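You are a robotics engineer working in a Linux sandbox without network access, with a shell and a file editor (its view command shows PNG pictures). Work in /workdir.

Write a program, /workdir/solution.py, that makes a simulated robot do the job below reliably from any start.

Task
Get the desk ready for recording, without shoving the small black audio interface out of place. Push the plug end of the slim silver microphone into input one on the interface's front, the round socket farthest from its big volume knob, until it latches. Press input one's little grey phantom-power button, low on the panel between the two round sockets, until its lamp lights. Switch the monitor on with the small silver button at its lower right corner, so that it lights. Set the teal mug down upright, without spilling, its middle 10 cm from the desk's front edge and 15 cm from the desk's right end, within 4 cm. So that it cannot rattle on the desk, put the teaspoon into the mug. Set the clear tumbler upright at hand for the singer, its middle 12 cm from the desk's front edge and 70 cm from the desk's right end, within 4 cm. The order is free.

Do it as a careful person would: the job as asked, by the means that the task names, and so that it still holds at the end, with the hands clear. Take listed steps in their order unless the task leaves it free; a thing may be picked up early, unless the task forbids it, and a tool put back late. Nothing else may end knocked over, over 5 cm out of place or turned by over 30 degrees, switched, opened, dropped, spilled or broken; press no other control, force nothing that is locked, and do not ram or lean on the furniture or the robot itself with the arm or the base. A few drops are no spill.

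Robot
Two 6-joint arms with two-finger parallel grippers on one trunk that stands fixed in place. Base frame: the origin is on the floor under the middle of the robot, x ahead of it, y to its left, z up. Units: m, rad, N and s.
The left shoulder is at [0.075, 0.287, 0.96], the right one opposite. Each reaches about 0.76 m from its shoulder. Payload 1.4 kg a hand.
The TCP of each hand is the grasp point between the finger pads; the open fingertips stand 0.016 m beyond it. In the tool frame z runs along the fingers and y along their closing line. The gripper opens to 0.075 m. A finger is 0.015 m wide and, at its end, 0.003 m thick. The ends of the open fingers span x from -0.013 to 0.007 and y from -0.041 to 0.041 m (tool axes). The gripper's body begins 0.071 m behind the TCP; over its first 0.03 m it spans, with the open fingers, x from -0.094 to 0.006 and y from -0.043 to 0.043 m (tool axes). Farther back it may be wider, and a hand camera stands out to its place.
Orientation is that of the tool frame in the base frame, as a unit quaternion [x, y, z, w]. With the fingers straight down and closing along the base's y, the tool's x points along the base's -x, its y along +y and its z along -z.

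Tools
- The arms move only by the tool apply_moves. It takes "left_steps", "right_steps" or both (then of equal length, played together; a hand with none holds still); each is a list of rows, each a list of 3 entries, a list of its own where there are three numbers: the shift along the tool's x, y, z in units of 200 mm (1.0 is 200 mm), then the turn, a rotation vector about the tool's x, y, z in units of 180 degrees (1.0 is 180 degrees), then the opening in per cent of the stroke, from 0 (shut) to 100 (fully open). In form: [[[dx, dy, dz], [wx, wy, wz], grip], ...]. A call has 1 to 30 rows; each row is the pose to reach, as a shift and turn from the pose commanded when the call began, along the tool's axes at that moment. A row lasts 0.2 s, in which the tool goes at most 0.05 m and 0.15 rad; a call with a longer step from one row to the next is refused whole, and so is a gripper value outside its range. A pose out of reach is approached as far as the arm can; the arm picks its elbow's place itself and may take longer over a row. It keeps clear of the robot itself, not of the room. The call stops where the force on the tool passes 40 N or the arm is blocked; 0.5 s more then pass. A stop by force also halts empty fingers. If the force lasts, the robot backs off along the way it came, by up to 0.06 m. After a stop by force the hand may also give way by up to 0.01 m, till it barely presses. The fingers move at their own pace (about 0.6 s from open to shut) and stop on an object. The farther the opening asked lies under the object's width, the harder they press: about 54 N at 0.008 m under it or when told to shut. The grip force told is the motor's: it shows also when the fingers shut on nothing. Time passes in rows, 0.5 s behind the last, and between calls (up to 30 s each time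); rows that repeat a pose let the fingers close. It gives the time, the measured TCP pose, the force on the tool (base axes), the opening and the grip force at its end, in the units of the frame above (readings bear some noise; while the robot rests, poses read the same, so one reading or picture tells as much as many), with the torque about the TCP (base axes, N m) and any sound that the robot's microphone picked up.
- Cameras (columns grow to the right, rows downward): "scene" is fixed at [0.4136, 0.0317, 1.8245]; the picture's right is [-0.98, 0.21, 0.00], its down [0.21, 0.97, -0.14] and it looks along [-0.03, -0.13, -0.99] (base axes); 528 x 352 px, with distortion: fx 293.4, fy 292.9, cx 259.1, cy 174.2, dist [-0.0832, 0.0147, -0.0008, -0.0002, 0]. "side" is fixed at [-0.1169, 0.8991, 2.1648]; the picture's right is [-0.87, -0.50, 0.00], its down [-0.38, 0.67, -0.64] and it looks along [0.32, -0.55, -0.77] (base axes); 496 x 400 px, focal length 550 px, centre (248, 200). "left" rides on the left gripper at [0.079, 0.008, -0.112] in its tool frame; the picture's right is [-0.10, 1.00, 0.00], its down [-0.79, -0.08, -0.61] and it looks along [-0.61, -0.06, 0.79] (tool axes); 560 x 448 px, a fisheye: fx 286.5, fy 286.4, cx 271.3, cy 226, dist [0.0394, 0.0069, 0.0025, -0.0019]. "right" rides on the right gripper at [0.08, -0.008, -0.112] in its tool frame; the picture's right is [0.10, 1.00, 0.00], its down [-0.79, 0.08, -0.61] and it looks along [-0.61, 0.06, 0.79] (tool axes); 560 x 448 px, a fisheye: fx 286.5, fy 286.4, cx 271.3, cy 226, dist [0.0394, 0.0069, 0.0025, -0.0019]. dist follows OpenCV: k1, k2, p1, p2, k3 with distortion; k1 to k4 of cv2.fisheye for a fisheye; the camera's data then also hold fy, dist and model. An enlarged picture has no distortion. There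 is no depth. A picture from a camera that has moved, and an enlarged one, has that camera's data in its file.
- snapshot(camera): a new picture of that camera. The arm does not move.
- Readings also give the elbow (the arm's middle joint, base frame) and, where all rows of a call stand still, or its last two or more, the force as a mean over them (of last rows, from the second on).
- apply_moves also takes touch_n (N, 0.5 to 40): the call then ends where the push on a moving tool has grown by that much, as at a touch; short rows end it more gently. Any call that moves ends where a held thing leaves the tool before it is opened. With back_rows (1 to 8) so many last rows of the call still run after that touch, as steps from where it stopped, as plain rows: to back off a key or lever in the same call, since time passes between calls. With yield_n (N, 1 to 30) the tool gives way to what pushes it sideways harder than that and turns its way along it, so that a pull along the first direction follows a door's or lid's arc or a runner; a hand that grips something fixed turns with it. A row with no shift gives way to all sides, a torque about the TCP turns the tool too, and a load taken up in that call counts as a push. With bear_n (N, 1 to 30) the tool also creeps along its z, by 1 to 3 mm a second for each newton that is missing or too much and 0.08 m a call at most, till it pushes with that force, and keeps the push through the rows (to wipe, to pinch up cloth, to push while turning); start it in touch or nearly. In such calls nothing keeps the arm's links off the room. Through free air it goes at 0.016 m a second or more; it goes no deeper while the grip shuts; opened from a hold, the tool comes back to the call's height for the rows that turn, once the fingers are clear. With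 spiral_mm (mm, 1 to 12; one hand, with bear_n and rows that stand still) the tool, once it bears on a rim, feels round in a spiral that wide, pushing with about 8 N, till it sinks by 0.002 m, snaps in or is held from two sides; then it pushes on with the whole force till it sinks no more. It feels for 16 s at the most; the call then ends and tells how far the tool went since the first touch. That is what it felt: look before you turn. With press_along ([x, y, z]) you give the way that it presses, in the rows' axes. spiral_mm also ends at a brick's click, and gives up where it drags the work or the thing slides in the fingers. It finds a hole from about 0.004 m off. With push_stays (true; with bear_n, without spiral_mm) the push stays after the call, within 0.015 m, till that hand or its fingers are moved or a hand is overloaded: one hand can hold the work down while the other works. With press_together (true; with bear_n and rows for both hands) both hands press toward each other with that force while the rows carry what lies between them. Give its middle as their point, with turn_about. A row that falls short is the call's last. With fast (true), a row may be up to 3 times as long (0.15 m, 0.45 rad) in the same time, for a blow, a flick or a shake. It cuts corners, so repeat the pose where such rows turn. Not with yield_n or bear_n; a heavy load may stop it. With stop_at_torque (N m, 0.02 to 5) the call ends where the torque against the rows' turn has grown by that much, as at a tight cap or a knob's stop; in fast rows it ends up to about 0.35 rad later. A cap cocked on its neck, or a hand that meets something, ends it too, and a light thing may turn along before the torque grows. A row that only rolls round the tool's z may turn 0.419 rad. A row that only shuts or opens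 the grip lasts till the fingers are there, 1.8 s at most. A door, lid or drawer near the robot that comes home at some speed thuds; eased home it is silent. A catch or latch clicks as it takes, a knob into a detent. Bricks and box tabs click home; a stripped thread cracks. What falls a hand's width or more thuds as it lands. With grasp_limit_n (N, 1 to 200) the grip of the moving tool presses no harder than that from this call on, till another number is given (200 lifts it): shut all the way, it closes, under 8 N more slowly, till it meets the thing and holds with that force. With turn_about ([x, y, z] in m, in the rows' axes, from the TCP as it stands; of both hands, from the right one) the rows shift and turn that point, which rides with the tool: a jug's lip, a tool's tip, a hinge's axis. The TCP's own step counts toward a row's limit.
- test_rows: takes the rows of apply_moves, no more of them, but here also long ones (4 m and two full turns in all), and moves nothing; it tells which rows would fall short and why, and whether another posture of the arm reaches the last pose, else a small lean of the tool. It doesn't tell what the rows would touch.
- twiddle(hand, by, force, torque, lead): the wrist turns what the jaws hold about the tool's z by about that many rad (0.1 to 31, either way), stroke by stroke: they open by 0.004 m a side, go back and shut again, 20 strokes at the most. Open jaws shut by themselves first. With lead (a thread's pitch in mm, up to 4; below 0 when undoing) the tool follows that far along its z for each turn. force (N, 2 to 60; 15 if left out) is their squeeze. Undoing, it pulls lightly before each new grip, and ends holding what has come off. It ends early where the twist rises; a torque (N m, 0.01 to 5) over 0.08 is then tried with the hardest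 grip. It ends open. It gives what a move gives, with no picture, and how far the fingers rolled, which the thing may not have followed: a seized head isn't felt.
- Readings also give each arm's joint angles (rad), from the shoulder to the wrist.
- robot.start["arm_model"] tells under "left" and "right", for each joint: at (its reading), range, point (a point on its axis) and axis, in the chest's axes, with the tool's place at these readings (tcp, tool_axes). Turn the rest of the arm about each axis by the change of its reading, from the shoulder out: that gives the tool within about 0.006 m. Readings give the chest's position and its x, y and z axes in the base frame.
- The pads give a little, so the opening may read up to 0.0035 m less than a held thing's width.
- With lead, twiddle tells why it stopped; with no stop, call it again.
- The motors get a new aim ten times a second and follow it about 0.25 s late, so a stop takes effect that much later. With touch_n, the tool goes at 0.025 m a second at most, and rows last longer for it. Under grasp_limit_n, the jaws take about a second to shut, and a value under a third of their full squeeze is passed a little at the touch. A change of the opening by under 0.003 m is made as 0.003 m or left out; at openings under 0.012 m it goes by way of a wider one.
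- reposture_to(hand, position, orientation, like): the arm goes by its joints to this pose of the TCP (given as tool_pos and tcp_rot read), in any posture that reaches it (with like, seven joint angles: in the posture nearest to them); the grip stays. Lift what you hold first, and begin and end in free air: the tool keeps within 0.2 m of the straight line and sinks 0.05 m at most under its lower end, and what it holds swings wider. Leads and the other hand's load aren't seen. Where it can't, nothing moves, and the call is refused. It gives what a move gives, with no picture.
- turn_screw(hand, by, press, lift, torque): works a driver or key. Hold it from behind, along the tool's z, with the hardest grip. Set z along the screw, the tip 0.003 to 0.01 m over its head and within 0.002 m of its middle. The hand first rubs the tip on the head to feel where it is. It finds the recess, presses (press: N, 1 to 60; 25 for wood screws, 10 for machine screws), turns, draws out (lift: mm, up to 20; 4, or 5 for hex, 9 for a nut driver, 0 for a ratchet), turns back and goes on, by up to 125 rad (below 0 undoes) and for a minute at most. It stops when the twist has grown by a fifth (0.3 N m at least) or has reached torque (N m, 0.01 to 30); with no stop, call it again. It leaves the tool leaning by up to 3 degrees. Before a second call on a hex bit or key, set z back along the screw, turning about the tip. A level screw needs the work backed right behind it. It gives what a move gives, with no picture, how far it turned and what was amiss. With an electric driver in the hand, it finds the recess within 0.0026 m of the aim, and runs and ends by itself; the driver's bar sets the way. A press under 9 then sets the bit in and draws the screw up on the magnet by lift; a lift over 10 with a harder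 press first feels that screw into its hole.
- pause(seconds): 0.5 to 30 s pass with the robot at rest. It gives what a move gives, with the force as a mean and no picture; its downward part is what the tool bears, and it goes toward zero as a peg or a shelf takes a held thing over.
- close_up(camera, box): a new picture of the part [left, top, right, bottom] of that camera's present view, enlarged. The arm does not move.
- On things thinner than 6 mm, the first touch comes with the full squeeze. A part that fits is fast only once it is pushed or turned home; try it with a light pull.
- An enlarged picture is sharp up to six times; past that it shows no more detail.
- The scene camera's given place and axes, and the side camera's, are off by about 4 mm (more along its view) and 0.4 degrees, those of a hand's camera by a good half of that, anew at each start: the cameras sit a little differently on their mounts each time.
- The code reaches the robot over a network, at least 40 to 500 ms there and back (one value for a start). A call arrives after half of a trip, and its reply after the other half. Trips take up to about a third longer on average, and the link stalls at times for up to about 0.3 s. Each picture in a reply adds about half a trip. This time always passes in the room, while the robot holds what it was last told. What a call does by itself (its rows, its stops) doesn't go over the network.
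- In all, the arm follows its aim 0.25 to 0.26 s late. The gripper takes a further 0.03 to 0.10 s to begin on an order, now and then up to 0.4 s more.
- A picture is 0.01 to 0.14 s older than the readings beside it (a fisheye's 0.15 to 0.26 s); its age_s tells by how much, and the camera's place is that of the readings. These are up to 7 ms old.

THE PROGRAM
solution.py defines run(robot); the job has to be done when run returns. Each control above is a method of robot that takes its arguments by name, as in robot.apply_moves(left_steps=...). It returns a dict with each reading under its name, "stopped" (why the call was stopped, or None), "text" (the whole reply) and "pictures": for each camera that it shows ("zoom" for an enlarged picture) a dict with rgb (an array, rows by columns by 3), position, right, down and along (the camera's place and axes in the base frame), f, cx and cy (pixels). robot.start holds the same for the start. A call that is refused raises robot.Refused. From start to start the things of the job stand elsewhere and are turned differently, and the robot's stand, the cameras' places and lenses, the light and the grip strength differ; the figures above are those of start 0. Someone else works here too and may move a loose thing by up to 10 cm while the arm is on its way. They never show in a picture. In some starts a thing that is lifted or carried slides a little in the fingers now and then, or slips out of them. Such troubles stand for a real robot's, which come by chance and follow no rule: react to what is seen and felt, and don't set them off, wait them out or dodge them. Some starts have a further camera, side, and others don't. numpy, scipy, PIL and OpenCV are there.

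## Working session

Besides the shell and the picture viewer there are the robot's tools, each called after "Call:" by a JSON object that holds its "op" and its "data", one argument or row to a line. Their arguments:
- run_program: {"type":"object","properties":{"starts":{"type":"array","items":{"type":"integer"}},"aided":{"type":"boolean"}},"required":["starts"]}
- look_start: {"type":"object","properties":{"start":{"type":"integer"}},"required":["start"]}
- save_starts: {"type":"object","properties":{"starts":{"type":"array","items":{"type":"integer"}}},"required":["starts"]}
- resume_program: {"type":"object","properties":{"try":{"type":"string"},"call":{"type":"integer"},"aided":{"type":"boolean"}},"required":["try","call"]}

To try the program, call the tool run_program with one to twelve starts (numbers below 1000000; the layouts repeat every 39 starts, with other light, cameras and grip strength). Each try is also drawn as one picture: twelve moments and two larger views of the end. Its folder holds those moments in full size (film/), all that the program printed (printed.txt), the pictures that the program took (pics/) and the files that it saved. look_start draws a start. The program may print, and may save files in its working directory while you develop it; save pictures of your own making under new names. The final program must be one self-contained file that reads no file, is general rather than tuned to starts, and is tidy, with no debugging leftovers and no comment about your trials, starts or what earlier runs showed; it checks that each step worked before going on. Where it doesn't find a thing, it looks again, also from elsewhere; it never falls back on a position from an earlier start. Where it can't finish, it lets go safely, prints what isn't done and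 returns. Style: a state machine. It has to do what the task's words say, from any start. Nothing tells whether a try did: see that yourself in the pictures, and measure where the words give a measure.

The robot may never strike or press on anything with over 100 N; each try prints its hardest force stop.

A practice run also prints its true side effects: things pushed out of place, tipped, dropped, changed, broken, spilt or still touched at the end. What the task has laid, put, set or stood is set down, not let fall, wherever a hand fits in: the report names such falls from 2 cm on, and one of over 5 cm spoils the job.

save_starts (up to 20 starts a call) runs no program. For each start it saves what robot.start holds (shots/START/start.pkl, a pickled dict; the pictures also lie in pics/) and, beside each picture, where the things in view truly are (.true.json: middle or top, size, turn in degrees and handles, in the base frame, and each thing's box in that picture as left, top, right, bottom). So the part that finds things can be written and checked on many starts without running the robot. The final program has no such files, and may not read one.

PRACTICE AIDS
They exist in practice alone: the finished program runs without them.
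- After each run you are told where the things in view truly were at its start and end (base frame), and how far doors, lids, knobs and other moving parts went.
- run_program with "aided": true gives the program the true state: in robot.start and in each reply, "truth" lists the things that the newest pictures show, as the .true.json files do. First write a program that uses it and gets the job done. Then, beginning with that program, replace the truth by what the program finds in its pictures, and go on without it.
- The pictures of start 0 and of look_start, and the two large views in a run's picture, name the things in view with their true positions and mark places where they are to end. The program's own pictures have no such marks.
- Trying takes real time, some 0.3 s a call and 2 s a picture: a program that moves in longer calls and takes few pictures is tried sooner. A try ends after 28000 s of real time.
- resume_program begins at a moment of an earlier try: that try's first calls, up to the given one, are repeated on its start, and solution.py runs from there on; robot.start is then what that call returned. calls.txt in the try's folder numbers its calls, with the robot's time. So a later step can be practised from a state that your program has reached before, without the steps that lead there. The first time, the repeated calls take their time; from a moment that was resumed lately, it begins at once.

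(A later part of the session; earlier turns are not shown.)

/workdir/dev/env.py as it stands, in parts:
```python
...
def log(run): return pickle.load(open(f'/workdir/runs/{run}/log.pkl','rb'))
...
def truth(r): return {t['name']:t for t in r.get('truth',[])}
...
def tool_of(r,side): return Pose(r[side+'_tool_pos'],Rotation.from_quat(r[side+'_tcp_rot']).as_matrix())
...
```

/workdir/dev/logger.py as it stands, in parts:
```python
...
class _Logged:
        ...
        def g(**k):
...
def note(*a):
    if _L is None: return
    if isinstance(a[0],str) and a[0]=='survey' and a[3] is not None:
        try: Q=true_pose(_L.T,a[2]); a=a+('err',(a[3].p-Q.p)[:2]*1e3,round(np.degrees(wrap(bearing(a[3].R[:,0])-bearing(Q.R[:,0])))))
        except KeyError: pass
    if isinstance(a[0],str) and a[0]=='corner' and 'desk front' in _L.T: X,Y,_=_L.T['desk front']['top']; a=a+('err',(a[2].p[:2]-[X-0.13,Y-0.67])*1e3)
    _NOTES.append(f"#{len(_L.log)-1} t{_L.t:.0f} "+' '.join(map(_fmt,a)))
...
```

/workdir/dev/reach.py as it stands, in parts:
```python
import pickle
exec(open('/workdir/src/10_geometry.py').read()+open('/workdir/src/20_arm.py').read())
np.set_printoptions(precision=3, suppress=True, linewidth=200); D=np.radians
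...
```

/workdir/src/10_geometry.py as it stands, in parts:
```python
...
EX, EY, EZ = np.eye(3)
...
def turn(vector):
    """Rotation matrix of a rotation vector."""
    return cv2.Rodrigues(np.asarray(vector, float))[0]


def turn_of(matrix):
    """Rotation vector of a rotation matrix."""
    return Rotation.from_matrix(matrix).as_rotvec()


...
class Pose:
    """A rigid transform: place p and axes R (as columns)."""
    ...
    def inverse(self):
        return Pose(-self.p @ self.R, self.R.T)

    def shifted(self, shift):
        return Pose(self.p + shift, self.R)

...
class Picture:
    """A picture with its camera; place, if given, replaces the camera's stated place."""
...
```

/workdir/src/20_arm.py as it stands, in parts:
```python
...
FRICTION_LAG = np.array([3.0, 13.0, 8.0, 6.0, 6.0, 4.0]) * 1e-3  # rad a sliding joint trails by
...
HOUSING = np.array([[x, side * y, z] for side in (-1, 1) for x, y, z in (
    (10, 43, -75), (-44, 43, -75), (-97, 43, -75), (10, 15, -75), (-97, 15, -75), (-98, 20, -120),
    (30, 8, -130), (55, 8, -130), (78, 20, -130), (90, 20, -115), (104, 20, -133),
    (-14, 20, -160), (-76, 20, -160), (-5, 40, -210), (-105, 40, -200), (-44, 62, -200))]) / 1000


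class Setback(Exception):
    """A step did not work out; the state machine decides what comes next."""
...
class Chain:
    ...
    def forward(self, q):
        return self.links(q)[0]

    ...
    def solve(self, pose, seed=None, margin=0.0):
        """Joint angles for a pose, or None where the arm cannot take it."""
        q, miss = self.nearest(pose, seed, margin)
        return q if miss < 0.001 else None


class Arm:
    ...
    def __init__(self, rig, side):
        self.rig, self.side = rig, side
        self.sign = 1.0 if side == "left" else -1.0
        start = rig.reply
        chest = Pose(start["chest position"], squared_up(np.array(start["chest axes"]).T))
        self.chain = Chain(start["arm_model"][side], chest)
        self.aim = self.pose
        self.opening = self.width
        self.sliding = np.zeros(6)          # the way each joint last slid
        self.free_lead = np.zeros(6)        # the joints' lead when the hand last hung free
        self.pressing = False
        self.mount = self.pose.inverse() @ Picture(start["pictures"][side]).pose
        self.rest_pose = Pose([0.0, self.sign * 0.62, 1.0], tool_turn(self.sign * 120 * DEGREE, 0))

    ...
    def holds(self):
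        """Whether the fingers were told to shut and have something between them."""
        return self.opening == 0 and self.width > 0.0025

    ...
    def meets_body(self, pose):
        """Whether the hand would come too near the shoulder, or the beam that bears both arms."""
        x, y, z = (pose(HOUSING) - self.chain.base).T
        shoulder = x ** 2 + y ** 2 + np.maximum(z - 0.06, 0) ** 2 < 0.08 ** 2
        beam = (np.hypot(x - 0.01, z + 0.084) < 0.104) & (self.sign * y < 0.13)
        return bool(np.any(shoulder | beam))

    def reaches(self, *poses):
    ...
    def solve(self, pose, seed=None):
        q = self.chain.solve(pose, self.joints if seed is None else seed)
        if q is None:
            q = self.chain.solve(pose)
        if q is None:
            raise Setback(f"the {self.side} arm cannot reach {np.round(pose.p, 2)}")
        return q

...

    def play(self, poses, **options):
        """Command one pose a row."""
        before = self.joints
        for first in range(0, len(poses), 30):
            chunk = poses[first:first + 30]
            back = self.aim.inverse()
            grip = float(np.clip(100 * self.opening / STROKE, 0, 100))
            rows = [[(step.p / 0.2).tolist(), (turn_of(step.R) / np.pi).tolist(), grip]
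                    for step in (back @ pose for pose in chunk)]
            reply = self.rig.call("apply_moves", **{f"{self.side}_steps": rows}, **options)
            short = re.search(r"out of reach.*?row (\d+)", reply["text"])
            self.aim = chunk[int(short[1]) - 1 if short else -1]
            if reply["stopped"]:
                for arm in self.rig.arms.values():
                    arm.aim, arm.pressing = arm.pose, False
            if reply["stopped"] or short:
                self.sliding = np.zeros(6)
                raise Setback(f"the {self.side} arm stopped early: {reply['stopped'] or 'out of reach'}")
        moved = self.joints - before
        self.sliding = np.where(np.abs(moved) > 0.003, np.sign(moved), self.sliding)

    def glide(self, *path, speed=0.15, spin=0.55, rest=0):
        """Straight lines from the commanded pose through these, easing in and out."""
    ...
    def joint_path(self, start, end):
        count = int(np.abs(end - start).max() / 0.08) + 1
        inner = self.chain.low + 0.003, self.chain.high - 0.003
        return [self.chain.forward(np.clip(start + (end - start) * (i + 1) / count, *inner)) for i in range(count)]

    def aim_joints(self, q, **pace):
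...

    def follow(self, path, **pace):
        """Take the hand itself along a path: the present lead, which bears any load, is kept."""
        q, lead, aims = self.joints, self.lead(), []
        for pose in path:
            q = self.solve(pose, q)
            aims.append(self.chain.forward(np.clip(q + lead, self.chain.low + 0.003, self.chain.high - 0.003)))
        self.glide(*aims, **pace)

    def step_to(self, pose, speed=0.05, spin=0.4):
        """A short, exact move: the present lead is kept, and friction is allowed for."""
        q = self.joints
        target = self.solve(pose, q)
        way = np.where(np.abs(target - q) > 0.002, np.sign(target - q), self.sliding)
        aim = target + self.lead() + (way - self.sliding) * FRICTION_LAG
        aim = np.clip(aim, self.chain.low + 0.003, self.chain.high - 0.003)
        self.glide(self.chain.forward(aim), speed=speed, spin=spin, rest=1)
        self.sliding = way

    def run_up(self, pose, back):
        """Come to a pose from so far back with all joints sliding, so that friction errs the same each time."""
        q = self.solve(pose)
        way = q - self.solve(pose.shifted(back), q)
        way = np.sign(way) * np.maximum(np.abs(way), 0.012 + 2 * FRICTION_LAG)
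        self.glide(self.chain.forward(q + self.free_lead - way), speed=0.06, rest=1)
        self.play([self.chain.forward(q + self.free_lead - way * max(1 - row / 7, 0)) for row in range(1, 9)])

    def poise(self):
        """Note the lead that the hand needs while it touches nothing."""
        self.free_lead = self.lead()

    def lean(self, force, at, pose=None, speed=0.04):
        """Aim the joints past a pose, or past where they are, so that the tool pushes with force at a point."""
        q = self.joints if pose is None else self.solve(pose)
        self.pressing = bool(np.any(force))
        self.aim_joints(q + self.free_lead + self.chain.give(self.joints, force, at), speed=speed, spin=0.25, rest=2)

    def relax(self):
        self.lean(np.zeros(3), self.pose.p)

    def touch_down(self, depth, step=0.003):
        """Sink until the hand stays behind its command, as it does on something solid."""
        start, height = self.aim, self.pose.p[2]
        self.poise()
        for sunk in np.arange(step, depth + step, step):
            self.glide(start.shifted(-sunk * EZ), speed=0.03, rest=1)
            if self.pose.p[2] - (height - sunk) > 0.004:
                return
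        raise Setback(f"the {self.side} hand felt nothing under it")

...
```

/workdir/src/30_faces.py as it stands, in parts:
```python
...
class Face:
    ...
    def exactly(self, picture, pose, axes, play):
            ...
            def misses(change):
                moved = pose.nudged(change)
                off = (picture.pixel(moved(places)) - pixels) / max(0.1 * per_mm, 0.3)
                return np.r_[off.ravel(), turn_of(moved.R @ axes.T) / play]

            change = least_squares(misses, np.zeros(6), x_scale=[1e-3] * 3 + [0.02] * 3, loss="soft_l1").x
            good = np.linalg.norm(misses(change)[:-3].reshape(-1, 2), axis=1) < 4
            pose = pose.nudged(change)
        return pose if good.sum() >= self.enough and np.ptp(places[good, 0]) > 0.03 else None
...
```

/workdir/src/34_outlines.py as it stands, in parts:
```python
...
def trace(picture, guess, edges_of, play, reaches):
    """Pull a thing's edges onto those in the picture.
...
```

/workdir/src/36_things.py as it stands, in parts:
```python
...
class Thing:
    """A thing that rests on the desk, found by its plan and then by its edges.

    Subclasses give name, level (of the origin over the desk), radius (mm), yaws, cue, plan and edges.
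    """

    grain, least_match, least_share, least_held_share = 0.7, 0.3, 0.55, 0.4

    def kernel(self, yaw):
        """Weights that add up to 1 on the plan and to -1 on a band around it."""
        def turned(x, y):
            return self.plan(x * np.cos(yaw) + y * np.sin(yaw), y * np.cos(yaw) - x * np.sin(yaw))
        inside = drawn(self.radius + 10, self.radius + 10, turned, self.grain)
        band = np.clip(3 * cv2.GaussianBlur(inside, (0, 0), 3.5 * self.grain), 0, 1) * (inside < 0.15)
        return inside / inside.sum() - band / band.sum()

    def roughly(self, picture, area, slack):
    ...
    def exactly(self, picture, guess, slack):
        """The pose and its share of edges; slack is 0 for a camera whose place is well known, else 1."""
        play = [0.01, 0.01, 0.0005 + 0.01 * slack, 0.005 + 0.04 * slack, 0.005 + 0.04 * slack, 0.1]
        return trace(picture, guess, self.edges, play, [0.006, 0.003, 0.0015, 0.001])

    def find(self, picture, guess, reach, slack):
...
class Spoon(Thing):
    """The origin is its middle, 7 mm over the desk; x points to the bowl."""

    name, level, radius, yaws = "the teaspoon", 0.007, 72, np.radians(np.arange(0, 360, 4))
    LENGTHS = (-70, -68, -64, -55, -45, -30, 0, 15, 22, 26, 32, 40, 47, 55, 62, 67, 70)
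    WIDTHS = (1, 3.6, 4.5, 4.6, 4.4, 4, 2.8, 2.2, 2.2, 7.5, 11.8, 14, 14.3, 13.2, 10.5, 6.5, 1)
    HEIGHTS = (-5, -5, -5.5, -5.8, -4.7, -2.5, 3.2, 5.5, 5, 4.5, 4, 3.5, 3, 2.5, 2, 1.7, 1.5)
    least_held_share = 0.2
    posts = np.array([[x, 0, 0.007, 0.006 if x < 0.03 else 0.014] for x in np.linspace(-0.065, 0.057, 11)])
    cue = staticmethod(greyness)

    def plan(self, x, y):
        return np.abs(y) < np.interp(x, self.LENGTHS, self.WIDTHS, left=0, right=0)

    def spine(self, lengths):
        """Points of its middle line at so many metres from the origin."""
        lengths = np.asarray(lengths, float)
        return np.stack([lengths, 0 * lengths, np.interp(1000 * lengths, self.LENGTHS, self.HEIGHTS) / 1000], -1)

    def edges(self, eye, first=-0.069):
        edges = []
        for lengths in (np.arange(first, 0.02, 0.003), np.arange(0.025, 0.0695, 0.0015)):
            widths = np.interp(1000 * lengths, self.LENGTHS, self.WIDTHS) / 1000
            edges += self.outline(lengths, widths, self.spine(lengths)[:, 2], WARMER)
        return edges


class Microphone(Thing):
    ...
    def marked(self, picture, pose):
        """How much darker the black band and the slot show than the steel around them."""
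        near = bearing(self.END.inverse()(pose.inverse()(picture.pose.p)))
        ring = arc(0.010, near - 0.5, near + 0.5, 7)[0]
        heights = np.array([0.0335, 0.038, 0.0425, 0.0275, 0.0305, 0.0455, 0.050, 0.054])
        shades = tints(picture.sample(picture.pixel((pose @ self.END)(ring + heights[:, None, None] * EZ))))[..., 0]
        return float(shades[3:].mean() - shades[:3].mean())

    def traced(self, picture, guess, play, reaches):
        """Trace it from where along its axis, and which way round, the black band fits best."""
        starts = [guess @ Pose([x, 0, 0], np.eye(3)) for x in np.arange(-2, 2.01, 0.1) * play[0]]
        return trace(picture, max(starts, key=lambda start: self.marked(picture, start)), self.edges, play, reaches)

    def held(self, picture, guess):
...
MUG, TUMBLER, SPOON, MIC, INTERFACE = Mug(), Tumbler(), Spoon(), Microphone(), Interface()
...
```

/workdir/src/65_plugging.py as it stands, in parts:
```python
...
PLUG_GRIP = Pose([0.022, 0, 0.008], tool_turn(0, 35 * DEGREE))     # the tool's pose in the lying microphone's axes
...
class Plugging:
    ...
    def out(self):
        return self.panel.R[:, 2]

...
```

```bash
cd /workdir; cat dev/x1.py dev/x2.py | cut -c1-200; for r in 033_start0 033_start1 033_start2 033_start5 034_start0 034_start4; do echo $r; grep -i "click\|press" runs/$r/notes.txt | cut -c1-110 | head -12; done
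```

```text
def true_bezel(T):
    o=np.array(T['desk front']['top'])-[0.385,0.25,0.728]
    return Pose(o+[0.722,0.135,0.868],np.c_[-EY,EZ,-EX])
def which(robot):
    import glob,json
    p=np.array(robot.start['pictures']['scene']['position'])
    for s in range(39):
        q=np.array(json.load(open(glob.glob(f'/workdir/shots/{s}/pics/*scene.json')[0]))['position'])
        if np.abs(p-q).max()<2e-3: return s
def settle(rig,desk,a,n,F):
    arm, spot = rig.right, desk.panel()([a, 0.0215, n])
    poses = (Pose(spot - R @ TIP, R) for R in (tool_turn(62 * DEGREE, pitch * DEGREE) for pitch in range(30, 65, 5)))
    pose = next((pose for pose in poses if arm.reaches(pose.shifted([0.01, 0.01, 0.04]))), None)
    arm.opening = 0.0
    arm.travel(pose.shifted(0.045 * EZ)); arm.glide(pose.shifted(0.03 * EZ), speed=0.03, rest=2)
    arm.touch_down(0.056, 0.004); t0=arm.pose(TIP); left=-desk.panel().R[:,0]
    note('touch',(t0-spot)*1e3,tr('box'))
    for f in (3,F): arm.lean(-f*EZ,arm.pose(TIP)); note('down',f,(arm.pose(TIP)-t0)*1e3,tr('box'))
    t1=arm.pose(TIP)
    for f in np.arange(1.0,F*1.1,0.7):
        arm.lean(-F*EZ+f*left,arm.pose(TIP)); d=arm.pose(TIP)-t1; note('left',f,d*1e3,tr('box'),tr('headphone plug'))
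        if d[2]<-0.003 or d@left>0.012: break
    arm.lean(-F*EZ,arm.pose(TIP)); arm.relax(); arm.glide(arm.aim.shifted(0.04*EZ),speed=0.06); note('after',tr('box'),tr('headphone plug')); arm.park()
def line_up(arm,pose,back):
    for _ in range(3):
        arm.run_up(pose,back); miss=arm.pose.p-pose.p; arm.poise(); note('  miss',miss*1e3)
        if np.linalg.norm(miss)<0.0007: break
def push(rig,arm,fg,pose,out,depth,force,name,slow=False):
    rig.heard=''
    line_up(arm,fg.at(pose,0.004),0.01*out)
    q=arm.solve(fg.at(pose,-depth))+arm.free_lead; g=arm.chain.give(arm.joints,-force*out,arm.pose(fg.tip)); q0=arm.aimed_joints()
    F=arm.chain.forward
    arm.play([F(q0+(q-q0)*s) for s in np.linspace(0,1,5)[1:]]+[F(q+g*s) for s in (0.33,0.66,1,1)])
    note('in',force,(pose.inverse()(arm.pose(fg.tip))-fg.face.button)*1e3,rig.heard.strip(),_L.T.get(name,{}).get('now'))
    back=arm.solve(fg.at(pose,0.03))
    if slow:
        for gap in (0,0.002,0.004,0.006,0.008,0.010):
            arm.aim_joints(arm.solve(fg.at(pose,gap))+arm.free_lead,rest=1); note('  out',gap,rig.heard.strip(),_L.T.get(name,{}).get('now'))
    arm.play([F(q)]+[F(q+(back+arm.free_lead-q)*s) for s in (0.4,0.8,1,1)])
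    note('out',(pose.inverse()(arm.pose(fg.tip))-fg.face.button)*1e3,rig.heard.strip())
def phantom(rig,desk,second,count):
    arm,panel=rig.left,desk.panel(); fg=phantom_fingering(desk,arm); arm.opening=PHANTOM_OPENING
    sh=lambda p: p.shifted(p.R[:,0]*0.043*second)
    arm.travel(fg.at(sh(panel),0.045).shifted(0.02*EZ))
    panel=look_at_face(rig,arm,PANEL,panel,35,0.2,0.15)[0]
    for gap in (0.02,0.01):
        arm.step_to(fg.at(sh(panel),gap)); panel=look_at_face(rig,arm,PANEL,panel,10,0.07)[0]
    arm.poise()
    for i in range(count):
        push(rig,arm,fg,sh(panel),panel.R[:,2],0.0012,1.0,'input two phantom power button' if second else 'input one phantom power button')
        rig.close_up('left',panel([0.08,0,0]),0.12); note('front',tr('box'))
    arm.glide(arm.aim.shifted(0.02*panel.R[:,2])); arm.park()
def monitor(rig,desk,robot):
    arm=rig.left; b0=true_bezel(robot.T); fg=monitor_fingering(arm,b0); arm.opening=0
    arm.travel(fg.at(b0,0.15)); arm.follow([fg.at(b0,0.06)],rest=2)
    b,pic=look_at_face(rig,arm,BEZEL,b0,play=0.05); BEZEL.lit(pic,b)
    arm.step_to(fg.at(b,0.025)); b,pic=look_at_face(rig,arm,BEZEL,Pose(b.p,b0.R),10,0.07); b=Pose(b.p,b0.R); arm.poise()
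    for depth,force,slow in ((0.0012,1,0),(0.0012,1,0),(0.0012,1,1),(0.0012,1,1),(0.001,0,1),(0.0005,0,1),(0.0,0.5,0),(0.002,2,0),(0.002,0,1)):
        push(rig,arm,fg,b,-EX,depth,force,'monitor power button',slow)
        pic=rig.close_up('left',b.p,0.05); BEZEL.lit(pic,b)
    arm.glide(arm.aim.shifted(-0.1*EX)); arm.park()
def shove(rig,robot,d):
    arm=rig.left; arm.opening=0; o=np.array(robot.T['desk front']['top'])-[0.335,0.25,0.728]; c=o+[0.579,0.178,0.728]
    R=tool_turn(0,D(45)); arm.travel(Pose(c+[-0.05,0,0.05]-R@TIP,R)); note(tr('usb stick'))
def main(robot):
    s=which(robot); rig,desk=begin(robot,(INTERFACE,MIC,TUMBLER))
    settle(rig,desk,*{0:(0.05,-0.045,6),1:(0.08,-0.035,6),2:(0.03,-0.048,9),5:(0.11,-0.025,5)}[s]); survey(rig,desk,(INTERFACE,))
    if s==0: phantom(rig,desk,1,1)
    if s==2: phantom(rig,desk,1,2)
    if s==5: phantom(rig,desk,0,3)
    if s==1: monitor(rig,desk,robot)
def which(robot):
    import glob,json
    p=np.array(robot.start['pictures']['scene']['position'])
    for s in range(39):
        q=np.array(json.load(open(glob.glob(f'/workdir/shots/{s}/pics/*scene.json')[0]))['position'])
        if np.abs(p-q).max()<2e-3: return s
def shove(rig,robot,d):
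    arm=rig.left; arm.opening=0.055; o=np.array(robot.T['desk front']['top'])-[0.335,0.25,0.728]; c=o+[0.579,0.178,0.728]
    R=tool_turn(D(-15),D(40)); p=Pose(c-R@TIP,R); arm.travel(p.shifted(0.04*EZ)); note(tr('usb stick'))
    arm.step_to(p.shifted(0.02*EZ)); arm.touch_down(0.04); arm.relax(); arm.grip(0.0); h=arm.pose
    arm.step_to(h.shifted(0.02*EZ)); lay_down(arm,h.shifted(-d*EX),0.04); note(tr('usb stick')); arm.park()
def second(rig,desk,count):
    arm,panel=rig.left,desk.panel(); fg=phantom_fingering(desk,arm); arm.opening=PHANTOM_OPENING
    sh=lambda p: p.shifted(p.R[:,0]*0.043)
    arm.travel(fg.at(sh(panel),0.045).shifted(0.02*EZ))
    panel=look_at_face(rig,arm,PANEL,panel,35,0.2,0.15)[0]; n=0
    for i in range(6):
        for gap in (0.02,0.01):
            arm.step_to(fg.at(sh(panel),gap)); panel=look_at_face(rig,arm,PANEL,panel,15,0.07,0.1)[0]
        out=panel.R[:,2]; arm.poise(); rig.heard=''
        arm.run_up(fg.at(sh(panel),0.006),0.01*out); arm.poise(); arm.run_up(fg.at(sh(panel),0.001),0.01*out)
        for force in (0,0.8,1.6,2.4):
            arm.lean(-force*out,arm.pose(fg.tip),fg.at(sh(panel),-0.0015),speed=0.02)
            note('press',force,(sh(panel).inverse()(arm.pose(fg.tip))-PANEL.button)*1e3,rig.heard.strip(),_L.T['input two phantom power button']['now'],tr('box'))
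            if 'click' in rig.heard: break
        arm.lean(0*EZ,arm.pose.p,fg.at(sh(panel),0.0)); arm.sliding=np.sign(arm.solve(fg.at(sh(panel),0.0))-arm.solve(fg.at(sh(panel),0.02)))
        arm.step_to(fg.at(sh(panel),0.03)); note('out',(sh(panel).inverse()(arm.pose(fg.tip))-PANEL.button)*1e3,rig.heard.strip())
        n+='click' in rig.heard
        if n>=count: break
    rig.close_up('left',panel([0.08,0,0]),0.12); arm.glide(arm.aim.shifted(0.02*out)); arm.park()
def main(robot):
    s=which(robot); rig,desk=begin(robot,(INTERFACE,MIC,TUMBLER))
    shove(rig,robot,{0:0.03,4:0.045}[s]); second(rig,desk,{0:1,4:2}[s])
033_start0
033_start1
#56 t90   ! click  ['push', 'monitor', 'main', 'run']
#56 t90 in 1 [ 0.5 0.9 -1.7] click 0.0009
#57 t92   ! click, click, click  ['push', 'monitor', 'main', 'run']
#57 t92 out [ -4.7 -17.9 29.3] click click, click, click
#62 t100   ! click, click, click  ['push', 'monitor', 'main', 'run']
#62 t100 out [ -4.8 -17.9 29.8] click, click, click
#66 t106   ! click  ['push', 'monitor', 'main', 'run']
#66 t106 in 1 [-0.7 0.2 -1.7] click -0
#67 t107   out 0 click -0
#68 t108   out 0.002 click -0
#69 t110   ! click, click  ['glide', 'aim_joints', 'push', 'monitor']
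#69 t110   out 0.004 click   click, click -0
033_start2
033_start5
#59 t89   ! click, click  ['push', 'phantom', 'main', 'run']
#59 t89 in 1 [-0.279 0.397 -1.317] click, click 0.0015
#60 t91 out [ -5. -12.7 31.7] click, click
#68 t104   ! click  ['push', 'phantom', 'main', 'run']
#68 t104 in 1 [-0.536 -1.002 -1.463] click 0.0015
#69 t105 out [ -4.6 -11.7 30.2] click
034_start0
#55 t94 press 0 [ 3.2 3.3 -0.5]  -0 <box [0.556, -0.057, 0.761] y-84.0 t81>
#56 t95 press 0.8 [ 3.3 2.8 -0.6]  -0 <box [0.556, -0.057, 0.761] y-84.0 t81>
#57 t96 press 1.6 [ 0.5 0.6 -2.8]  -0 <box [0.557, -0.057, 0.758] y-83.0 t84>
#58 t98 press 2.4 [-7.2 -9.7 -5.1]  -0 <box [0.557, -0.052, 0.753] y-86.0 t89>
#69 t115 press 0 [ 6.5 3. -0.4]  -0 <box [0.556, -0.052, 0.751] y-86.0 t90>
#70 t116 press 0.8 [ 6.3 3.2 -0.7]  -0 <box [0.556, -0.052, 0.751] y-86.0 t90>
#71 t118 press 1.6 [ 6.3 3.4 -0.9]  -0 <box [0.557, -0.052, 0.751] y-86.0 t90>
#72 t120 press 2.4 [ 4.6 3.8 -3. ]  -0 <box [0.558, -0.052, 0.751] y-87.0 t90>
#82 t134   ! click  ['run_up', 'second', 'main', 'run']
#83 t136 press 0 [ 0.3 1.7 -1. ] click 0.0015 <box [0.558, -0.052, 0.751] y-86.0 t90>
#85 t140 out [-1.9 -0.8 31.3] click
034_start4
#53 t102 press 0 [-0.455 -0.744 -0.778]  -0 <box [0.555, -0.056, 0.758] y-84.0 t84>
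#54 t103 press 0.8 [-1.6 -1.7 -1.3]  -0 <box [0.555, -0.054, 0.757] y-85.0 t85>
#55 t105 press 1.6 [-8. -9.8 -1.8]  -0 <box [0.554, -0.051, 0.753] y-86.0 t88>
#56 t107 press 2.4 [ -9. -11.4 -2.2]  -0 <box [0.554, -0.05, 0.752] y-87.0 t89>
#67 t126 press 0 [ 3.8 3.2 -0.4]  -0 <box [0.554, -0.05, 0.751] y-87.0 t90>
#68 t128 press 0.8 [ 4.6 3.7 -1.2]  -0 <box [0.554, -0.05, 0.751] y-87.0 t90>
#69 t129 press 1.6 [ 4.6 3.6 -1.6]  -0 <box [0.554, -0.05, 0.751] y-87.0 t90>
#70 t131 press 2.4 [ 3.3 4. -3.2]  -0 <box [0.555, -0.05, 0.751] y-87.0 t90>
#81 t150   ! click  ['glide', 'aim_joints', 'lean', 'second']
#81 t150 press 0 [ 0.902 -0.368 0.008] click 0.0012 <box [0.555, -0.05, 0.751] y-87.0 t90>
#83 t154 out [-2.8 -0.9 30.6] click
#92 t168 press 0 [-0.434 0.588 0.093]  0.0008 <box [0.555, -0.05, 0.751] y-87.0 t90>
```

```bash
cd /workdir; cat > dev/b1.py <<'E'
exec(open('/workdir/dev/env.py').read())
import os
shown=0
for run in sorted(os.listdir('runs')):
    if not os.path.exists(f'runs/{run}/log.pkl'): continue
    ts=[];t=0
    for i,e in enumerate(log(run)):
        r=e[2] if len(e)>2 else {}
        if not isinstance(r,dict): continue
        t=r.get('time',t)
        b=truth(r).get('input one phantom power button')
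        if b and b.get('now',0)>0.001:
            ts.append((i,t,b['now'],e[0]))
            if not shown: print(b); print([ (x['name']) for x in r['truth']]); shown=1
    if ts: print(run,ts)
E
python3 dev/b1.py | cut -c1-700
```

```text
{'name': 'input one phantom power button', 'centre': [0.495, 0.025, 0.741], 'handles': [[0.493, 0.025, 0.741]], 'moves': 'slides', 'axis': [1.0, -0.02, 0.0], 'now': 0.0015, 'shut_open': [0.0, 0.002]}
['audio interface', 'input one phantom power button', 'mug', 'desk front', 'teaspoon', 'tumbler', 'input one gain knob', 'input one release tab', 'input two release tab', 'input two gain knob', 'input two phantom power button', 'monitor mix knob', 'main volume knob', 'headphone volume knob', 'headphone plug', 'memory card']
010_start0 [(25, 53.6, 0.0015, 'apply_moves'), (26, 53.6, 0.0015, 'close_up'), (27, 55.7, 0.0015, 'apply_moves'), (28, 55.7, 0.0015, 'close_up'), (29, 57.8, 0.0015, 'apply_moves'), (30, 57.8, 0.0015, 'close_up'), (31, 60.0, 0.0015, 'apply_moves'), (32, 60.0, 0.0015, 'close_up'), (33, 63.5, 0.0013, 'apply_moves')]
012_start3 [(61, 96.2, 0.0015, 'apply_moves'), (68, 104.9, 0.0015, 'apply_moves')]
020_start0 [(22, 146.7, 0.0015, 'apply_moves'), (23, 150.4, 0.0015, 'pause'), (24, 150.4, 0.0015, 'close_up'), (25, 150.4, 0.0015, 'snapshot'), (26, 152.6, 0.0015, 'apply_moves')]
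021_start0 [(6, 149.2, 0.0012, 'apply_moves'), (7, 149.2, 0.0012, 'snapshot'), (8, 151.0, 0.0011, 'apply_moves'), (13, 159.4, 0.0015, 'apply_moves'), (14, 159.4, 0.0015, 'snapshot'), (15, 161.2, 0.0015, 'apply_moves')]
023_start0 [(6, 149.2, 0.0015, 'apply_moves'), (7, 149.2, 0.0015, 'snapshot'), (8, 151.2, 0.0015, 'apply_moves'), (9, 151.2, 0.0015, 'snapshot'), (10, 153.2, 0.0015, 'apply_moves'), (11, 153.2, 0.0015, 'snapshot'), (12, 155.2, 0.0015, 'apply_moves'), (13, 155.2, 0.0015, 'snapshot'), (14, 157.2, 0.0015, 'apply_moves'), (15, 157.2, 0.0015, 'snapshot'), (16, 164.3, 0.0015, 'pause')]
030_start0 [(50, 82.9, 0.0013, 'apply_moves')]
032_start9 [(370, 613.7, 0.0015, 'apply_moves')]
033_start5 [(59, 89.2, 0.0015, 'apply_moves'), (68, 103.6, 0.0015, 'apply_moves')]
```

```bash
cd /workdir; grep -n " plug \| push \|  ! \|SETBACK" runs/032_start9/notes.txt | sed -n '/#4[6-9][0-9]\|#50/p' | cut -c1-190; python3 tools/pics.py 3 420 032_start9:492,498,502
```

```text
249:#466 t775   ! click  ['glide', 'aim_joints', 'lean', 'press']
259:#481 t801 plug [-6.  3.3 26.3] [3. 2. 0.] 0.824 <box [0.502, -0.055, 0.751] y-88.0 t90>
260:#483 t803 plug [ 2.2 -2.2 20.1] [ 1. 0. -0.] 0.89 <box [0.502, -0.055, 0.751] y-88.0 t90>
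261:#485 t805 plug [2.7 3.5 7.2] [-1. -0. -0.] 0.883 <box [0.502, -0.055, 0.751] y-88.0 t90>
262:#489 t811 plug [ 1.4 -1.9 -2.4] [ 1. 1. -0.] 0.897 <box [0.502, -0.055, 0.751] y-88.0 t90>
263:#494 t819 plug [ 0.6 -3.1 -7.9] [-0. -2. 1.] 0.885 <box [0.502, -0.055, 0.751] y-88.0 t90>
264:#495 t822 push 4
265:#496 t823 push 5
266:#497 t825 push 6
267:#498 t825 plug [ 0.4 -1.3 -8. ] [-0. -1. 2.] 0.827 <box [0.505, -0.054, 0.751] y-90.0 t90>
268:#499 t827 push 7
269:#500 t827 plug [ -0.5 -1.2 -16.6] [ 0. -0. 1.] 0.799 <box [0.506, -0.054, 0.751] y-90.0 t90>
270:#501 t832   ! snap  ['glide', 'aim_joints', 'lean', 'push']
271:#502 t832 plug [ 0.3 -2.3 -19.6] [ 0. -0. 1.] 0.795 <box [0.506, -0.054, 0.751] y-90.0 t90>
3
```

View /workdir/view/a.png

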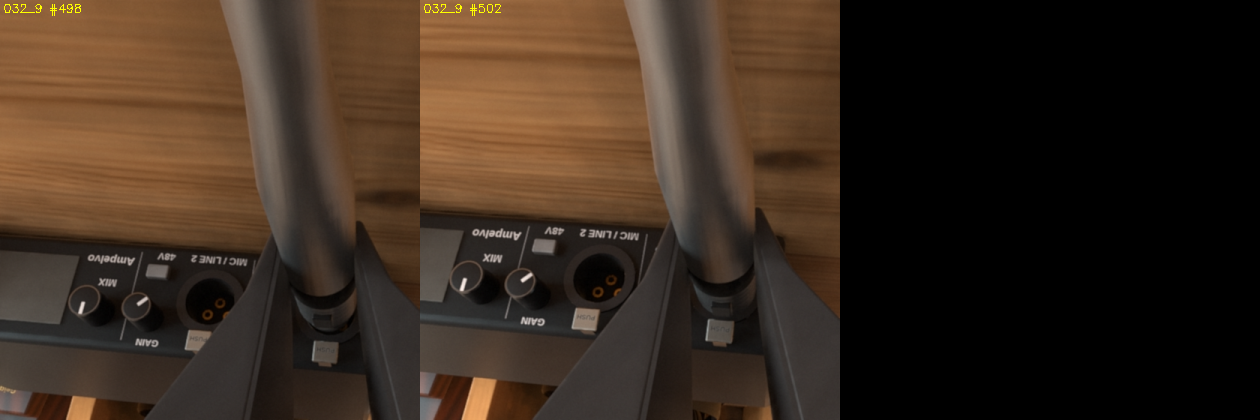

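```bash
cd /workdir; cat > dev/b1.py <<'E'
exec(open('/workdir/dev/env.py').read())
for run in ('030_start0','032_start1','032_start9'):
    L=log(run); last=None; mount=None; n=0
    notes=open(f'runs/{run}/notes.txt').read()
    m=re.search(r'cal left \S+ \[(.*?)\]',notes); off=np.array(m[1].split(),float) if m else np.zeros(3)
    st=L[0][2]; mount=(tool_of(st,'left').inverse()@Picture(st['pictures']['left']).pose).shifted(off)
    for i,(nm,k,r) in enumerate(L):
        if 'left_tool_pos' in r: last=r
        if nm=='close_up' and ('measure' in r['by'][:5] or 'look_in_hand' in r['by'][:5] and 'plug_microphone' in r['by']):
            n+=1
            if run!='030_start0' and n%2 and i<490: continue
            T=tool_of(last,'left'); p=Picture(r['pictures']['zoom'],(T@mount).p); g=T@PLUG_GRIP.inverse(); out=[]
            for x in (-12,-8,-4,0,4,8,12):
                q,s=trace(p,g@Pose([x/1e3,0,0],np.eye(3)),MIC.edges,[0.006,0.002,0.004,0.2,0.05,0.02],[0.005,0.003,0.0015,0.001,0.001])
                d=g.inverse()(q.p)*1e3; out.append(f"{d[0]:5.1f}/{d[2]:4.1f}:{s:.2f}:{MIC.marked(p,q):.1f}")
            print(run[:3],i,' '.join(out))
E
python3 dev/b1.py | cut -c1-170
```

```text
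030 63   3.0/ 0.3:0.91:0.7   3.0/ 0.3:0.90:0.7   3.1/ 0.3:0.89:0.7   3.0/ 0.3:0.89:0.7   3.3/ 0.2:0.89:0.7   3.3/ 0.2:0.90:0.7   3.2/ 0.2:0.89:0.7
030 65   1.5/ 1.3:0.89:0.8   1.5/ 1.3:0.90:0.8   1.5/ 1.3:0.90:0.8   1.5/ 1.3:0.90:0.8   1.5/ 1.3:0.90:0.8   1.6/ 1.3:0.90:0.8   1.6/ 1.3:0.90:0.8
030 67   1.3/ 1.4:0.94:0.9   1.3/ 1.4:0.94:0.9   1.3/ 1.4:0.94:0.9   1.4/ 1.4:0.94:0.9   1.4/ 1.4:0.94:0.9   1.4/ 1.4:0.94:0.9   1.4/ 1.4:0.94:0.9
030 69   1.3/ 1.5:0.93:0.8   1.4/ 1.5:0.93:0.8   1.4/ 1.5:0.94:0.8   1.4/ 1.5:0.93:0.8   1.4/ 1.5:0.93:0.8   1.4/ 1.5:0.93:0.8   0.4/ 2.0:0.85:0.8
030 73   1.3/ 1.4:0.92:0.8   1.3/ 1.4:0.92:0.8   1.3/ 1.4:0.91:0.8   1.3/ 1.4:0.91:0.8   1.3/ 1.4:0.92:0.8   1.4/ 1.3:0.92:0.8   1.4/ 1.3:0.93:0.8
030 76   1.2/ 1.6:0.91:0.7   1.2/ 1.5:0.91:0.7   1.2/ 1.5:0.91:0.7   1.2/ 1.6:0.90:0.7   1.3/ 1.5:0.91:0.7   1.3/ 1.5:0.91:0.7   1.3/ 1.6:0.93:0.7
030 78   1.3/ 1.8:0.91:0.6   1.3/ 1.8:0.91:0.6   1.3/ 1.8:0.91:0.6   1.3/ 1.8:0.92:0.6   1.4/ 1.8:0.92:0.6   1.4/ 1.8:0.92:0.6   1.4/ 1.8:0.92:0.6
032 268   0.9/-0.5:0.87:0.9   0.9/-0.5:0.87:0.9   1.0/-0.5:0.86:0.9   1.0/-0.5:0.86:0.9   1.0/-0.5:0.86:0.9   1.0/-0.5:0.86:0.9   1.0/-0.5:0.87:0.9
032 272   0.8/-0.4:0.83:0.9   0.8/-0.4:0.83:0.9   0.8/-0.4:0.82:0.9   0.9/-0.4:0.82:0.9   1.0/-0.4:0.83:0.9   0.9/-0.4:0.83:0.9   1.0/-0.4:0.82:0.9
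032 281   1.0/-0.4:0.84:0.8   1.0/-0.4:0.83:0.8   1.1/-0.4:0.83:0.8   1.1/-0.5:0.83:0.8   1.1/-0.5:0.83:0.8   1.2/-0.5:0.84:0.8   1.3/-0.5:0.84:0.8
032 291   1.0/-0.3:0.83:0.8   1.1/-0.3:0.84:0.8   1.1/-0.4:0.84:0.8   1.2/-0.4:0.84:0.8   1.2/-0.4:0.84:0.8   1.3/-0.4:0.84:0.8   1.3/-0.4:0.84:0.8
032 301   1.1/-0.4:0.83:0.8   1.1/-0.4:0.83:0.8   1.1/-0.4:0.83:0.8   1.1/-0.4:0.83:0.8   1.1/-0.4:0.83:0.8   1.1/-0.3:0.79:0.8   1.1/-0.4:0.79:0.8
032 354  -1.4/-0.1:0.84:1.0  -1.4/-0.1:0.87:1.0  -1.4/-0.1:0.84:1.0  -1.4/-0.1:0.84:1.0  -1.4/-0.1:0.84:1.0  -1.3/-0.1:0.84:1.0  -1.3/-0.1:0.84:1.0
032 358  -1.3/ 0.0:0.82:1.0  -1.3/ 0.0:0.82:1.0  -1.3/ 0.0:0.82:1.0  -1.3/ 0.0:0.82:1.0  -1.2/ 0.0:0.82:1.0  -1.2/ 0.0:0.82:1.0  -1.2/ 0.0:0.82:1.0
032 367  -1.3/ 0.1:0.83:0.9  -1.2/ 0.1:0.83:0.9  -1.2/ 0.1:0.84:0.9  -1.2/ 0.1:0.83:0.9  -1.2/ 0.1:0.84:0.9  -1.1/ 0.1:0.84:0.9  -1.1/ 0.1:0.83:0.9
032 481  -2.1/-1.6:0.83:0.9  -2.1/-1.6:0.82:0.9  -2.0/-1.6:0.83:0.9  -2.0/-1.6:0.83:0.9  -1.9/-1.7:0.84:0.9  -1.9/-1.6:0.84:0.9   4.6/-2.6:0.83:0.9
032 485  -2.2/-1.6:0.88:0.9  -2.2/-1.6:0.88:0.9  -2.1/-1.6:0.88:0.9  -2.1/-1.6:0.88:0.9  -2.1/-1.6:0.88:0.9  -2.0/-1.6:0.88:0.9  -2.0/-1.6:0.89:0.9
032 494  -2.2/-1.7:0.92:0.8  -2.1/-1.7:0.92:0.8   2.2/-2.7:0.87:0.8   2.7/-2.7:0.88:0.8   4.6/-4.0:0.83:0.8   4.6/-4.0:0.83:0.8   4.7/-4.0:0.83:0.8
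032 498  -1.8/-1.8:0.88:0.9   0.5/-2.1:0.86:0.9  -1.7/-1.8:0.89:0.9   3.1/-3.3:0.83:0.9   4.0/-4.0:0.82:0.8   5.0/-3.6:0.81:0.9   5.0/-3.7:0.81:0.9
032 500  -1.6/-1.4:0.90:0.8  -1.5/-1.4:0.90:0.8  -1.5/-1.4:0.90:0.8  -1.5/-1.4:0.90:0.8   4.7/-3.5:0.79:0.8   4.8/-3.4:0.79:0.8   5.0/-3.3:0.81:0.8
032 502  -1.8/-1.9:0.91:0.8  -1.8/-1.9:0.91:0.8  -1.7/-1.9:0.90:0.8  -1.7/-1.9:0.89:0.8   5.4/-3.7:0.83:0.8   5.2/-3.8:0.83:0.8   5.6/-3.7:0.84:0.8
```

```bash
cd /workdir; cat dev/fr.py | head -30; cat dev/p1.py dev/p2.py | cut -c1-220
```

```text
exec(open('dev/env.py').read())
import re
def moves(run):
    L=log(run)
    class Rb: start=L[0][2]
    rig=Rig(Rb); aim={s:a.pose for s,a in rig.arms.items()}; out=[]
    for i,(n,k,r) in enumerate(L[1:],1):
        if 'left_tool_pos' not in r or n in('close_up','snapshot'): continue
        q0={s:a.joints for s,a in rig.arms.items()}; rig.reply=r
        if n=='reposture_to': aim[k['hand']]=Pose(k['position'],Rotation.from_quat(k['orientation']).as_matrix()); continue
        for s,a in rig.arms.items():
            if s+'_steps' in k:
                rows=k[s+'_steps']; short=re.search(r"out of reach.*?row (\d+)",r['text']); row=rows[int(short[1])-1 if short else -1]
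                a0=a.chain.nearest(aim[s],q0[s])[0]
                aim[s]=aim[s]@Pose(np.array(row[0])*0.2,turn(np.array(row[1])*np.pi)); q=a.joints; a1=a.chain.nearest(aim[s],q)[0]
                out.append(dict(i=i,side=s,by=r['by'],q0=q0[s],q=q,a0=a0,a1=a1,rows=len(rows),w=a.width,ok=not(short or r.get('stopped')),F=np.array(r[s+'_wrist_force'])))
        if r.get('stopped'): aim={s:a.pose for s,a in rig.arms.items()}
    return out
if __name__=='__main__':
    for run in sys.argv[1:]:
        M=moves(run); pickle.dump(M,open(f'runs/{run}/moves.pkl','wb'))
        for side in ('left','right'):
            m=[x for x in M if x['side']==side and x['ok'] and any(f in x['by'][:4] for f in('travel','step_to','follow','run_up'))]
            if len(m)<8: continue
            lead=np.array([x['a1']-x['q'] for x in m])*1e3; d=np.array([x['q']-x['q0'] for x in m])*1e3; da=np.array([x['a1']-x['a0'] for x in m])*1e3
            print(run,side,len(m),' | '.join(f"{np.median(lead[d[:,j]>8,j]):.0f}~{np.std(lead[d[:,j]>8,j]):.0f},{np.median(lead[d[:,j]<-8,j]):.0f}~{np.std(lead[d[:,j]<-8,j]):.0f}" for j in range(6)))
exec(open('dev/env.py').read())
def setup(s):
    st=pickle.load(open(f'shots/{s}/start.pkl','rb'))
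    class Rb: start=st
    rig=Rig(Rb); T=layout(s); desk=Desk(); X,Y,_=T['desk front']['top']; desk.corner=level_pose(X-0.13,Y-0.67,0)
    for th in (MUG,TUMBLER,SPOON,MIC,INTERFACE): desk.places[th]=upright(true_pose(T,th),th)
    return rig,desk
def tilt(tool): return (round(np.degrees(np.arcsin(-tool.R[2,0]))),round(np.degrees(np.arcsin(tool.R[2,1]))))
if __name__=='__main__':
  for s in range(39):
    rig,desk=setup(s); t=time.time(); g=dipping_grip(desk,rig.right,desk.places[SPOON])
    if g: o=f"dip {tilt(g)}"
    else:
        p=plan_turning(rig,desk); o="NONE" if p is None else f"turn {p[0].side[0]} {tilt(p[1])} d{flat_distance(p[2].p,desk.places[SPOON].p):.2f} a{np.degrees(p[2].gap(desk.places[SPOON])[1]):.0f} low{low_way(desk,p[0],S
    G=handle_grip(-0.038,np.pi,-15,0).inverse(); sw=lambda r: r and round(np.degrees(r[0]-rig.right.outward(desk.places[MUG].p)))
    m=desk.places[MUG]; d0=sw(plan_dipping(desk,rig.right,G)); sp=desk.places.pop(SPOON)
    pm=plan_vessel(desk,rig.right,MUG,desk.goal(MUG)); desk.places[MUG]=Pose(desk.goal(MUG),m.R); d1=sw(plan_dipping(desk,rig.right,G)); fr=desk.room(SPOON,sp); del desk.places[MIC]
    pt=plan_vessel(desk,rig.left,TUMBLER,desk.goal(TUMBLER))
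    print(s,o,'| mug',pm and (tilt(pm[0]),pm[1]),d0,d1,round(fr*1e3),'| tum',pt and (tilt(pt[0]),pt[1]),round(time.time()-t,1))
exec(open('dev/p1.py').read().split("if __name__")[0])
for s in range(39):
    rig,desk=setup(s); t=time.time(); L=rig.left; o=[]
    p=plan_dipping(rig,desk)
    if not p:
        q=plan_turning(rig,desk); o.append('turn' if q else 'NOTURN'); desk.places[SPOON]=q[2]; p=plan_dipping(rig,desk)
    o.append('dip' if p else 'NODIP'); desk.places[SPOON]=dipped(desk.places[MUG],p[2])
    m=plan_move(rig,desk,MUG,desk.goal(MUG)); o.append(m and (m[0].side[0],tilt(m[1])[0],round((m[3][0].p-(desk.places[MUG]@m[1]).p)[2]*1e3))); desk.places[MUG]=m[2]; del desk.places[SPOON]
    if not ready_to_plug(desk,L,desk.places[MIC]):
        q=plan_shifting(rig,desk); o.append(q and ('shift',tilt(q[1])[0],((q[2].p-desk.places[MIC].p)[:2]*1e3).round())); 
        if q: desk.places[MIC]=q[2]
    o.append('ph' if phantom_fingering(desk,L) else 'NOPH'); desk.places[MIC]=plug_pose(desk.panel(),SEATED)
    m=plan_move(rig,desk,TUMBLER,desk.goal(TUMBLER)); o.append(m and (m[0].side[0],tilt(m[1])[0],round((m[3][0].p-(desk.places[TUMBLER]@m[1]).p)[2]*1e3)))
    print(s,*o,round(time.time()-t,1),end=' | ')
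```

```bash
cd /workdir; cp -r src /tmp/src_before7; python3 - <<'E'
import re
p='src/20_arm.py'; s=open(p).read()
def rep(a,b):
    global s
    assert s.count(a)==1,(s.count(a),a); s=s.replace(a,b)
rep('''(-44, 62, -200))]) / 1000

''','''(-44, 62, -200))]) / 1000
BODY_MARGIN = np.interp(HOUSING[:, 2], (-0.2, -0.075), (0.014, 0.034))     # least sure far from the wrist

''')
rep('''        self.pressing = False
        self.mount''','''        self.way_in = np.zeros(6)           # how far each joint goes in a run-up
        self.pressing = False
        self.mount''')
rep("self.width > 0.0025","self.width > 0.0009")
rep('''        """Whether the hand would come too near the shoulder, or the beam that bears both arms."""
        x, y, z = (pose(HOUSING) - self.chain.base).T
        shoulder = x ** 2 + y ** 2 + np.maximum(z - 0.06, 0) ** 2 < 0.08 ** 2
        beam = (np.hypot(x - 0.01, z + 0.084) < 0.104) & (self.sign * y < 0.13)
        return bool(np.any(shoulder | beam))
''','''        """Whether the hand would come too near the shoulder, or the slab that bears both arms."""
        x, y, z = (pose(HOUSING) - self.chain.base).T
        shoulder = x ** 2 + y ** 2 + np.maximum(z - 0.06, 0) ** 2 < 0.08 ** 2
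        slab = np.linalg.norm(np.maximum([x - 0.10, self.sign * y - 0.13, z + 0.059], 0), axis=0) < BODY_MARGIN
        return bool(np.any(shoulder | slab))
''')
rep('''    def play(self, poses, **options):''','''    def hanging_lead(self):
        """The present lead, which must not come from touching something unawares."""
        lead = self.lead()
        if not self.pressing and np.any(np.abs(lead) > FRICTION_LAG + 0.045):
            raise Setback(f"the {self.side} hand has run into something")
        return lead

    def within_range(self, q):
        """The pose of the joint angles nearest to these that the arm can take."""
        return self.chain.forward(np.clip(q, self.chain.low + 0.003, self.chain.high - 0.003))

    def play(self, poses, **options):''')
rep('''        inner = self.chain.low + 0.003, self.chain.high - 0.003
        return [self.chain.forward(np.clip(start + (end - start) * (i + 1) / count, *inner)) for i in range(count)]
''','''        return [self.within_range(start + (end - start) * (i + 1) / count) for i in range(count)]
''')
a=s.index('    def follow(self'); b=s.index('    def poise(self')
s=s[:a]+'''    def follow(self, path, **pace):
        """Take the hand itself along a path: the present lead, which bears any load, is kept."""
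        q, lead, aims = self.joints, self.hanging_lead(), []
        for pose in path:
            q = self.solve(pose, q)
            aims.append(self.within_range(q + lead))
        self.glide(*aims, **pace)

    def step_to(self, pose, speed=0.05, lead=None):
        """A short, exact move: the lead is kept, but for the friction of the joints that turn round."""
        q = self.joints
        target = self.solve(pose, q)
        way = np.where(np.abs(target - q) > 0.002, np.sign(target - q), self.sliding)
        lead = (self.hanging_lead() if lead is None else lead) + (way - self.sliding) * FRICTION_LAG
        self.glide(self.within_range(q + lead), self.within_range(target + lead), speed=speed, spin=0.4, rest=1)
        self.sliding = way

    def run_up(self, pose):
        """Come to a pose with all joints sliding, so that friction errs alike each time."""
        aim = self.solve(pose) + self.free_lead
        self.glide(self.within_range(aim - self.way_in), speed=0.06, rest=1)
        self.play([self.within_range(aim - self.way_in * max(1 - row / 7, 0)) for row in range(1, 9)])
        self.sliding = np.sign(self.way_in)

    def miss(self, pose, point, way):
        """How far a point of the tool lies from its place at a pose, sideways to a direction."""
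        off = self.pose(point) - pose(point)
        return off - way * (off @ way)

    def line_up(self, pose, way, point, tolerance):
        """Run up to a pose in free air, from which the hand is to go on along a way, till a point of it is in line."""
        q = self.solve(pose)
        onward = self.solve(pose.shifted(0.01 * way), q) - q
        self.way_in = np.where(onward < 0, -1, 1) * np.maximum(np.abs(onward), 0.012 + 2 * FRICTION_LAG)
        self.free_lead = self.hanging_lead()
        for gain in (1.0, 0.7, 0.6, 0.5, 0.5, 0.5):
            self.run_up(pose)
            self.free_lead += gain * (self.hanging_lead() - self.free_lead)
            note("  line", (self.pose(point) - pose(point)) * 1e3)
            if np.linalg.norm(self.miss(pose, point, way)) < tolerance:
                break

'''+s[b:]
rep('''    def touch_down(self''','''    def draw_back(self, pose, speed=0.05):
        """Stop pushing and go straight to a pose in free air."""
        self.pressing = False
        self.step_to(pose, speed, self.free_lead)

    def touch_down(self''')
open(p,'w').write(s)

p='src/30_faces.py'; s=open(p).read()
rep('''                return np.r_[off.ravel(), turn_of(moved.R @ axes.T) / play]

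            change = least_squares(misses, np.zeros(6), x_scale=[1e-3] * 3 + [0.02] * 3, loss="soft_l1").x
            good = np.linalg.norm(misses(change)[:-3].reshape(-1, 2), axis=1) < 4
''','''                return np.r_[(off / (1 + off ** 2) ** 0.25).ravel(), turn_of(moved.R @ axes.T) / play]

            change = least_squares(misses, np.zeros(6), x_scale=[1e-3] * 3 + [0.02] * 3).x
            good = np.linalg.norm(misses(change)[:-3].reshape(-1, 2), axis=1) < 2
''')
open(p,'w').write(s)

p='src/36_things.py'; s=open(p).read()
rep('''        """Trace it from where along its axis, and which way round, the black band fits best."""
        starts = [guess @ Pose([x, 0, 0], np.eye(3)) for x in np.arange(-2, 2.01, 0.1) * play[0]]
        return trace(picture, max(starts, key=lambda start: self.marked(picture, start)), self.edges, play, reaches)
''','''        """The best tracing from several places along its axis, among them where the black band fits best."""
        slid = [guess @ Pose([x, 0, 0], np.eye(3)) for x in np.arange(-2, 2.01, 0.1) * play[0]]
        starts = guess, slid[6], max(slid, key=lambda start: self.marked(picture, start))
        return max((trace(picture, start, self.edges, play, reaches) for start in starts), key=lambda fit: fit[1])
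''')
rep('''    grain, least_match, least_share, least_held_share = 0.7, 0.3, 0.55, 0.4
''','''    grain, least_match, least_share, least_held_share = 0.7, 0.3, 0.55, 0.4
    rolls = (0.0,)                                # how it may lie turned about its x axis
''')
rep('''        return trace(picture, guess, self.edges, play, [0.006, 0.003, 0.0015, 0.001])
''','''        return max((trace(picture, guess @ Pose(0 * EX, turn(EX * roll)), self.edges, play, [0.006, 0.003, 0.0015, 0.001])
                    for roll in self.rolls), key=lambda fit: fit[1])
''')
rep("    least_held_share = 0.2\n","    least_held_share, rolls = 0.2, (0.0, -0.33, 0.33)\n")
open(p,'w').write(s)
E
grep -n "teaspoon" runs/032_start9/notes.txt | cut -c1-120 | sed -n 5,22p
```

```text
20:#36 t56 held teaspoon 0.375 [-0.639 0.245 -1.215] [3. 2. 1.] 0.0046
27:#55 t82 find the teaspoon 0 0.625
28:#55 t82 survey scene teaspoon [ 0.263 -0.176  0.735]y-75 err [ 1.7 -8.7] -1
33:#60 t96 find the teaspoon 1 0.7
34:#62 t99 find the teaspoon 1 0.794
36:#69 t112 SETBACK the teaspoon is not in the hand
44:#78 t125 find the teaspoon 0 0.775
45:#78 t125 survey scene teaspoon [ 0.276 -0.151  0.735]y-51 err [ 1.7 -8.4] 1
50:#82 t136 find the teaspoon 1 0.7
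51:#84 t139 find the teaspoon 1 0.783
53:#92 t151 held teaspoon 0.417 [-5.1 0.2 -3.3] [ 5. -2. 1.] 0.0052
60:#109 t175 find the teaspoon 0 0.483
61:#113 t175 find the teaspoon 0 0.467
62:#114 t175 find the teaspoon 0 0.191
63:#115 t175 find the teaspoon 0 0.367
64:#116 t175 find the teaspoon 0 0.167
65:#116 t175 survey scene teaspoon None
68:#118 t175 find the teaspoon 0 0.242
```

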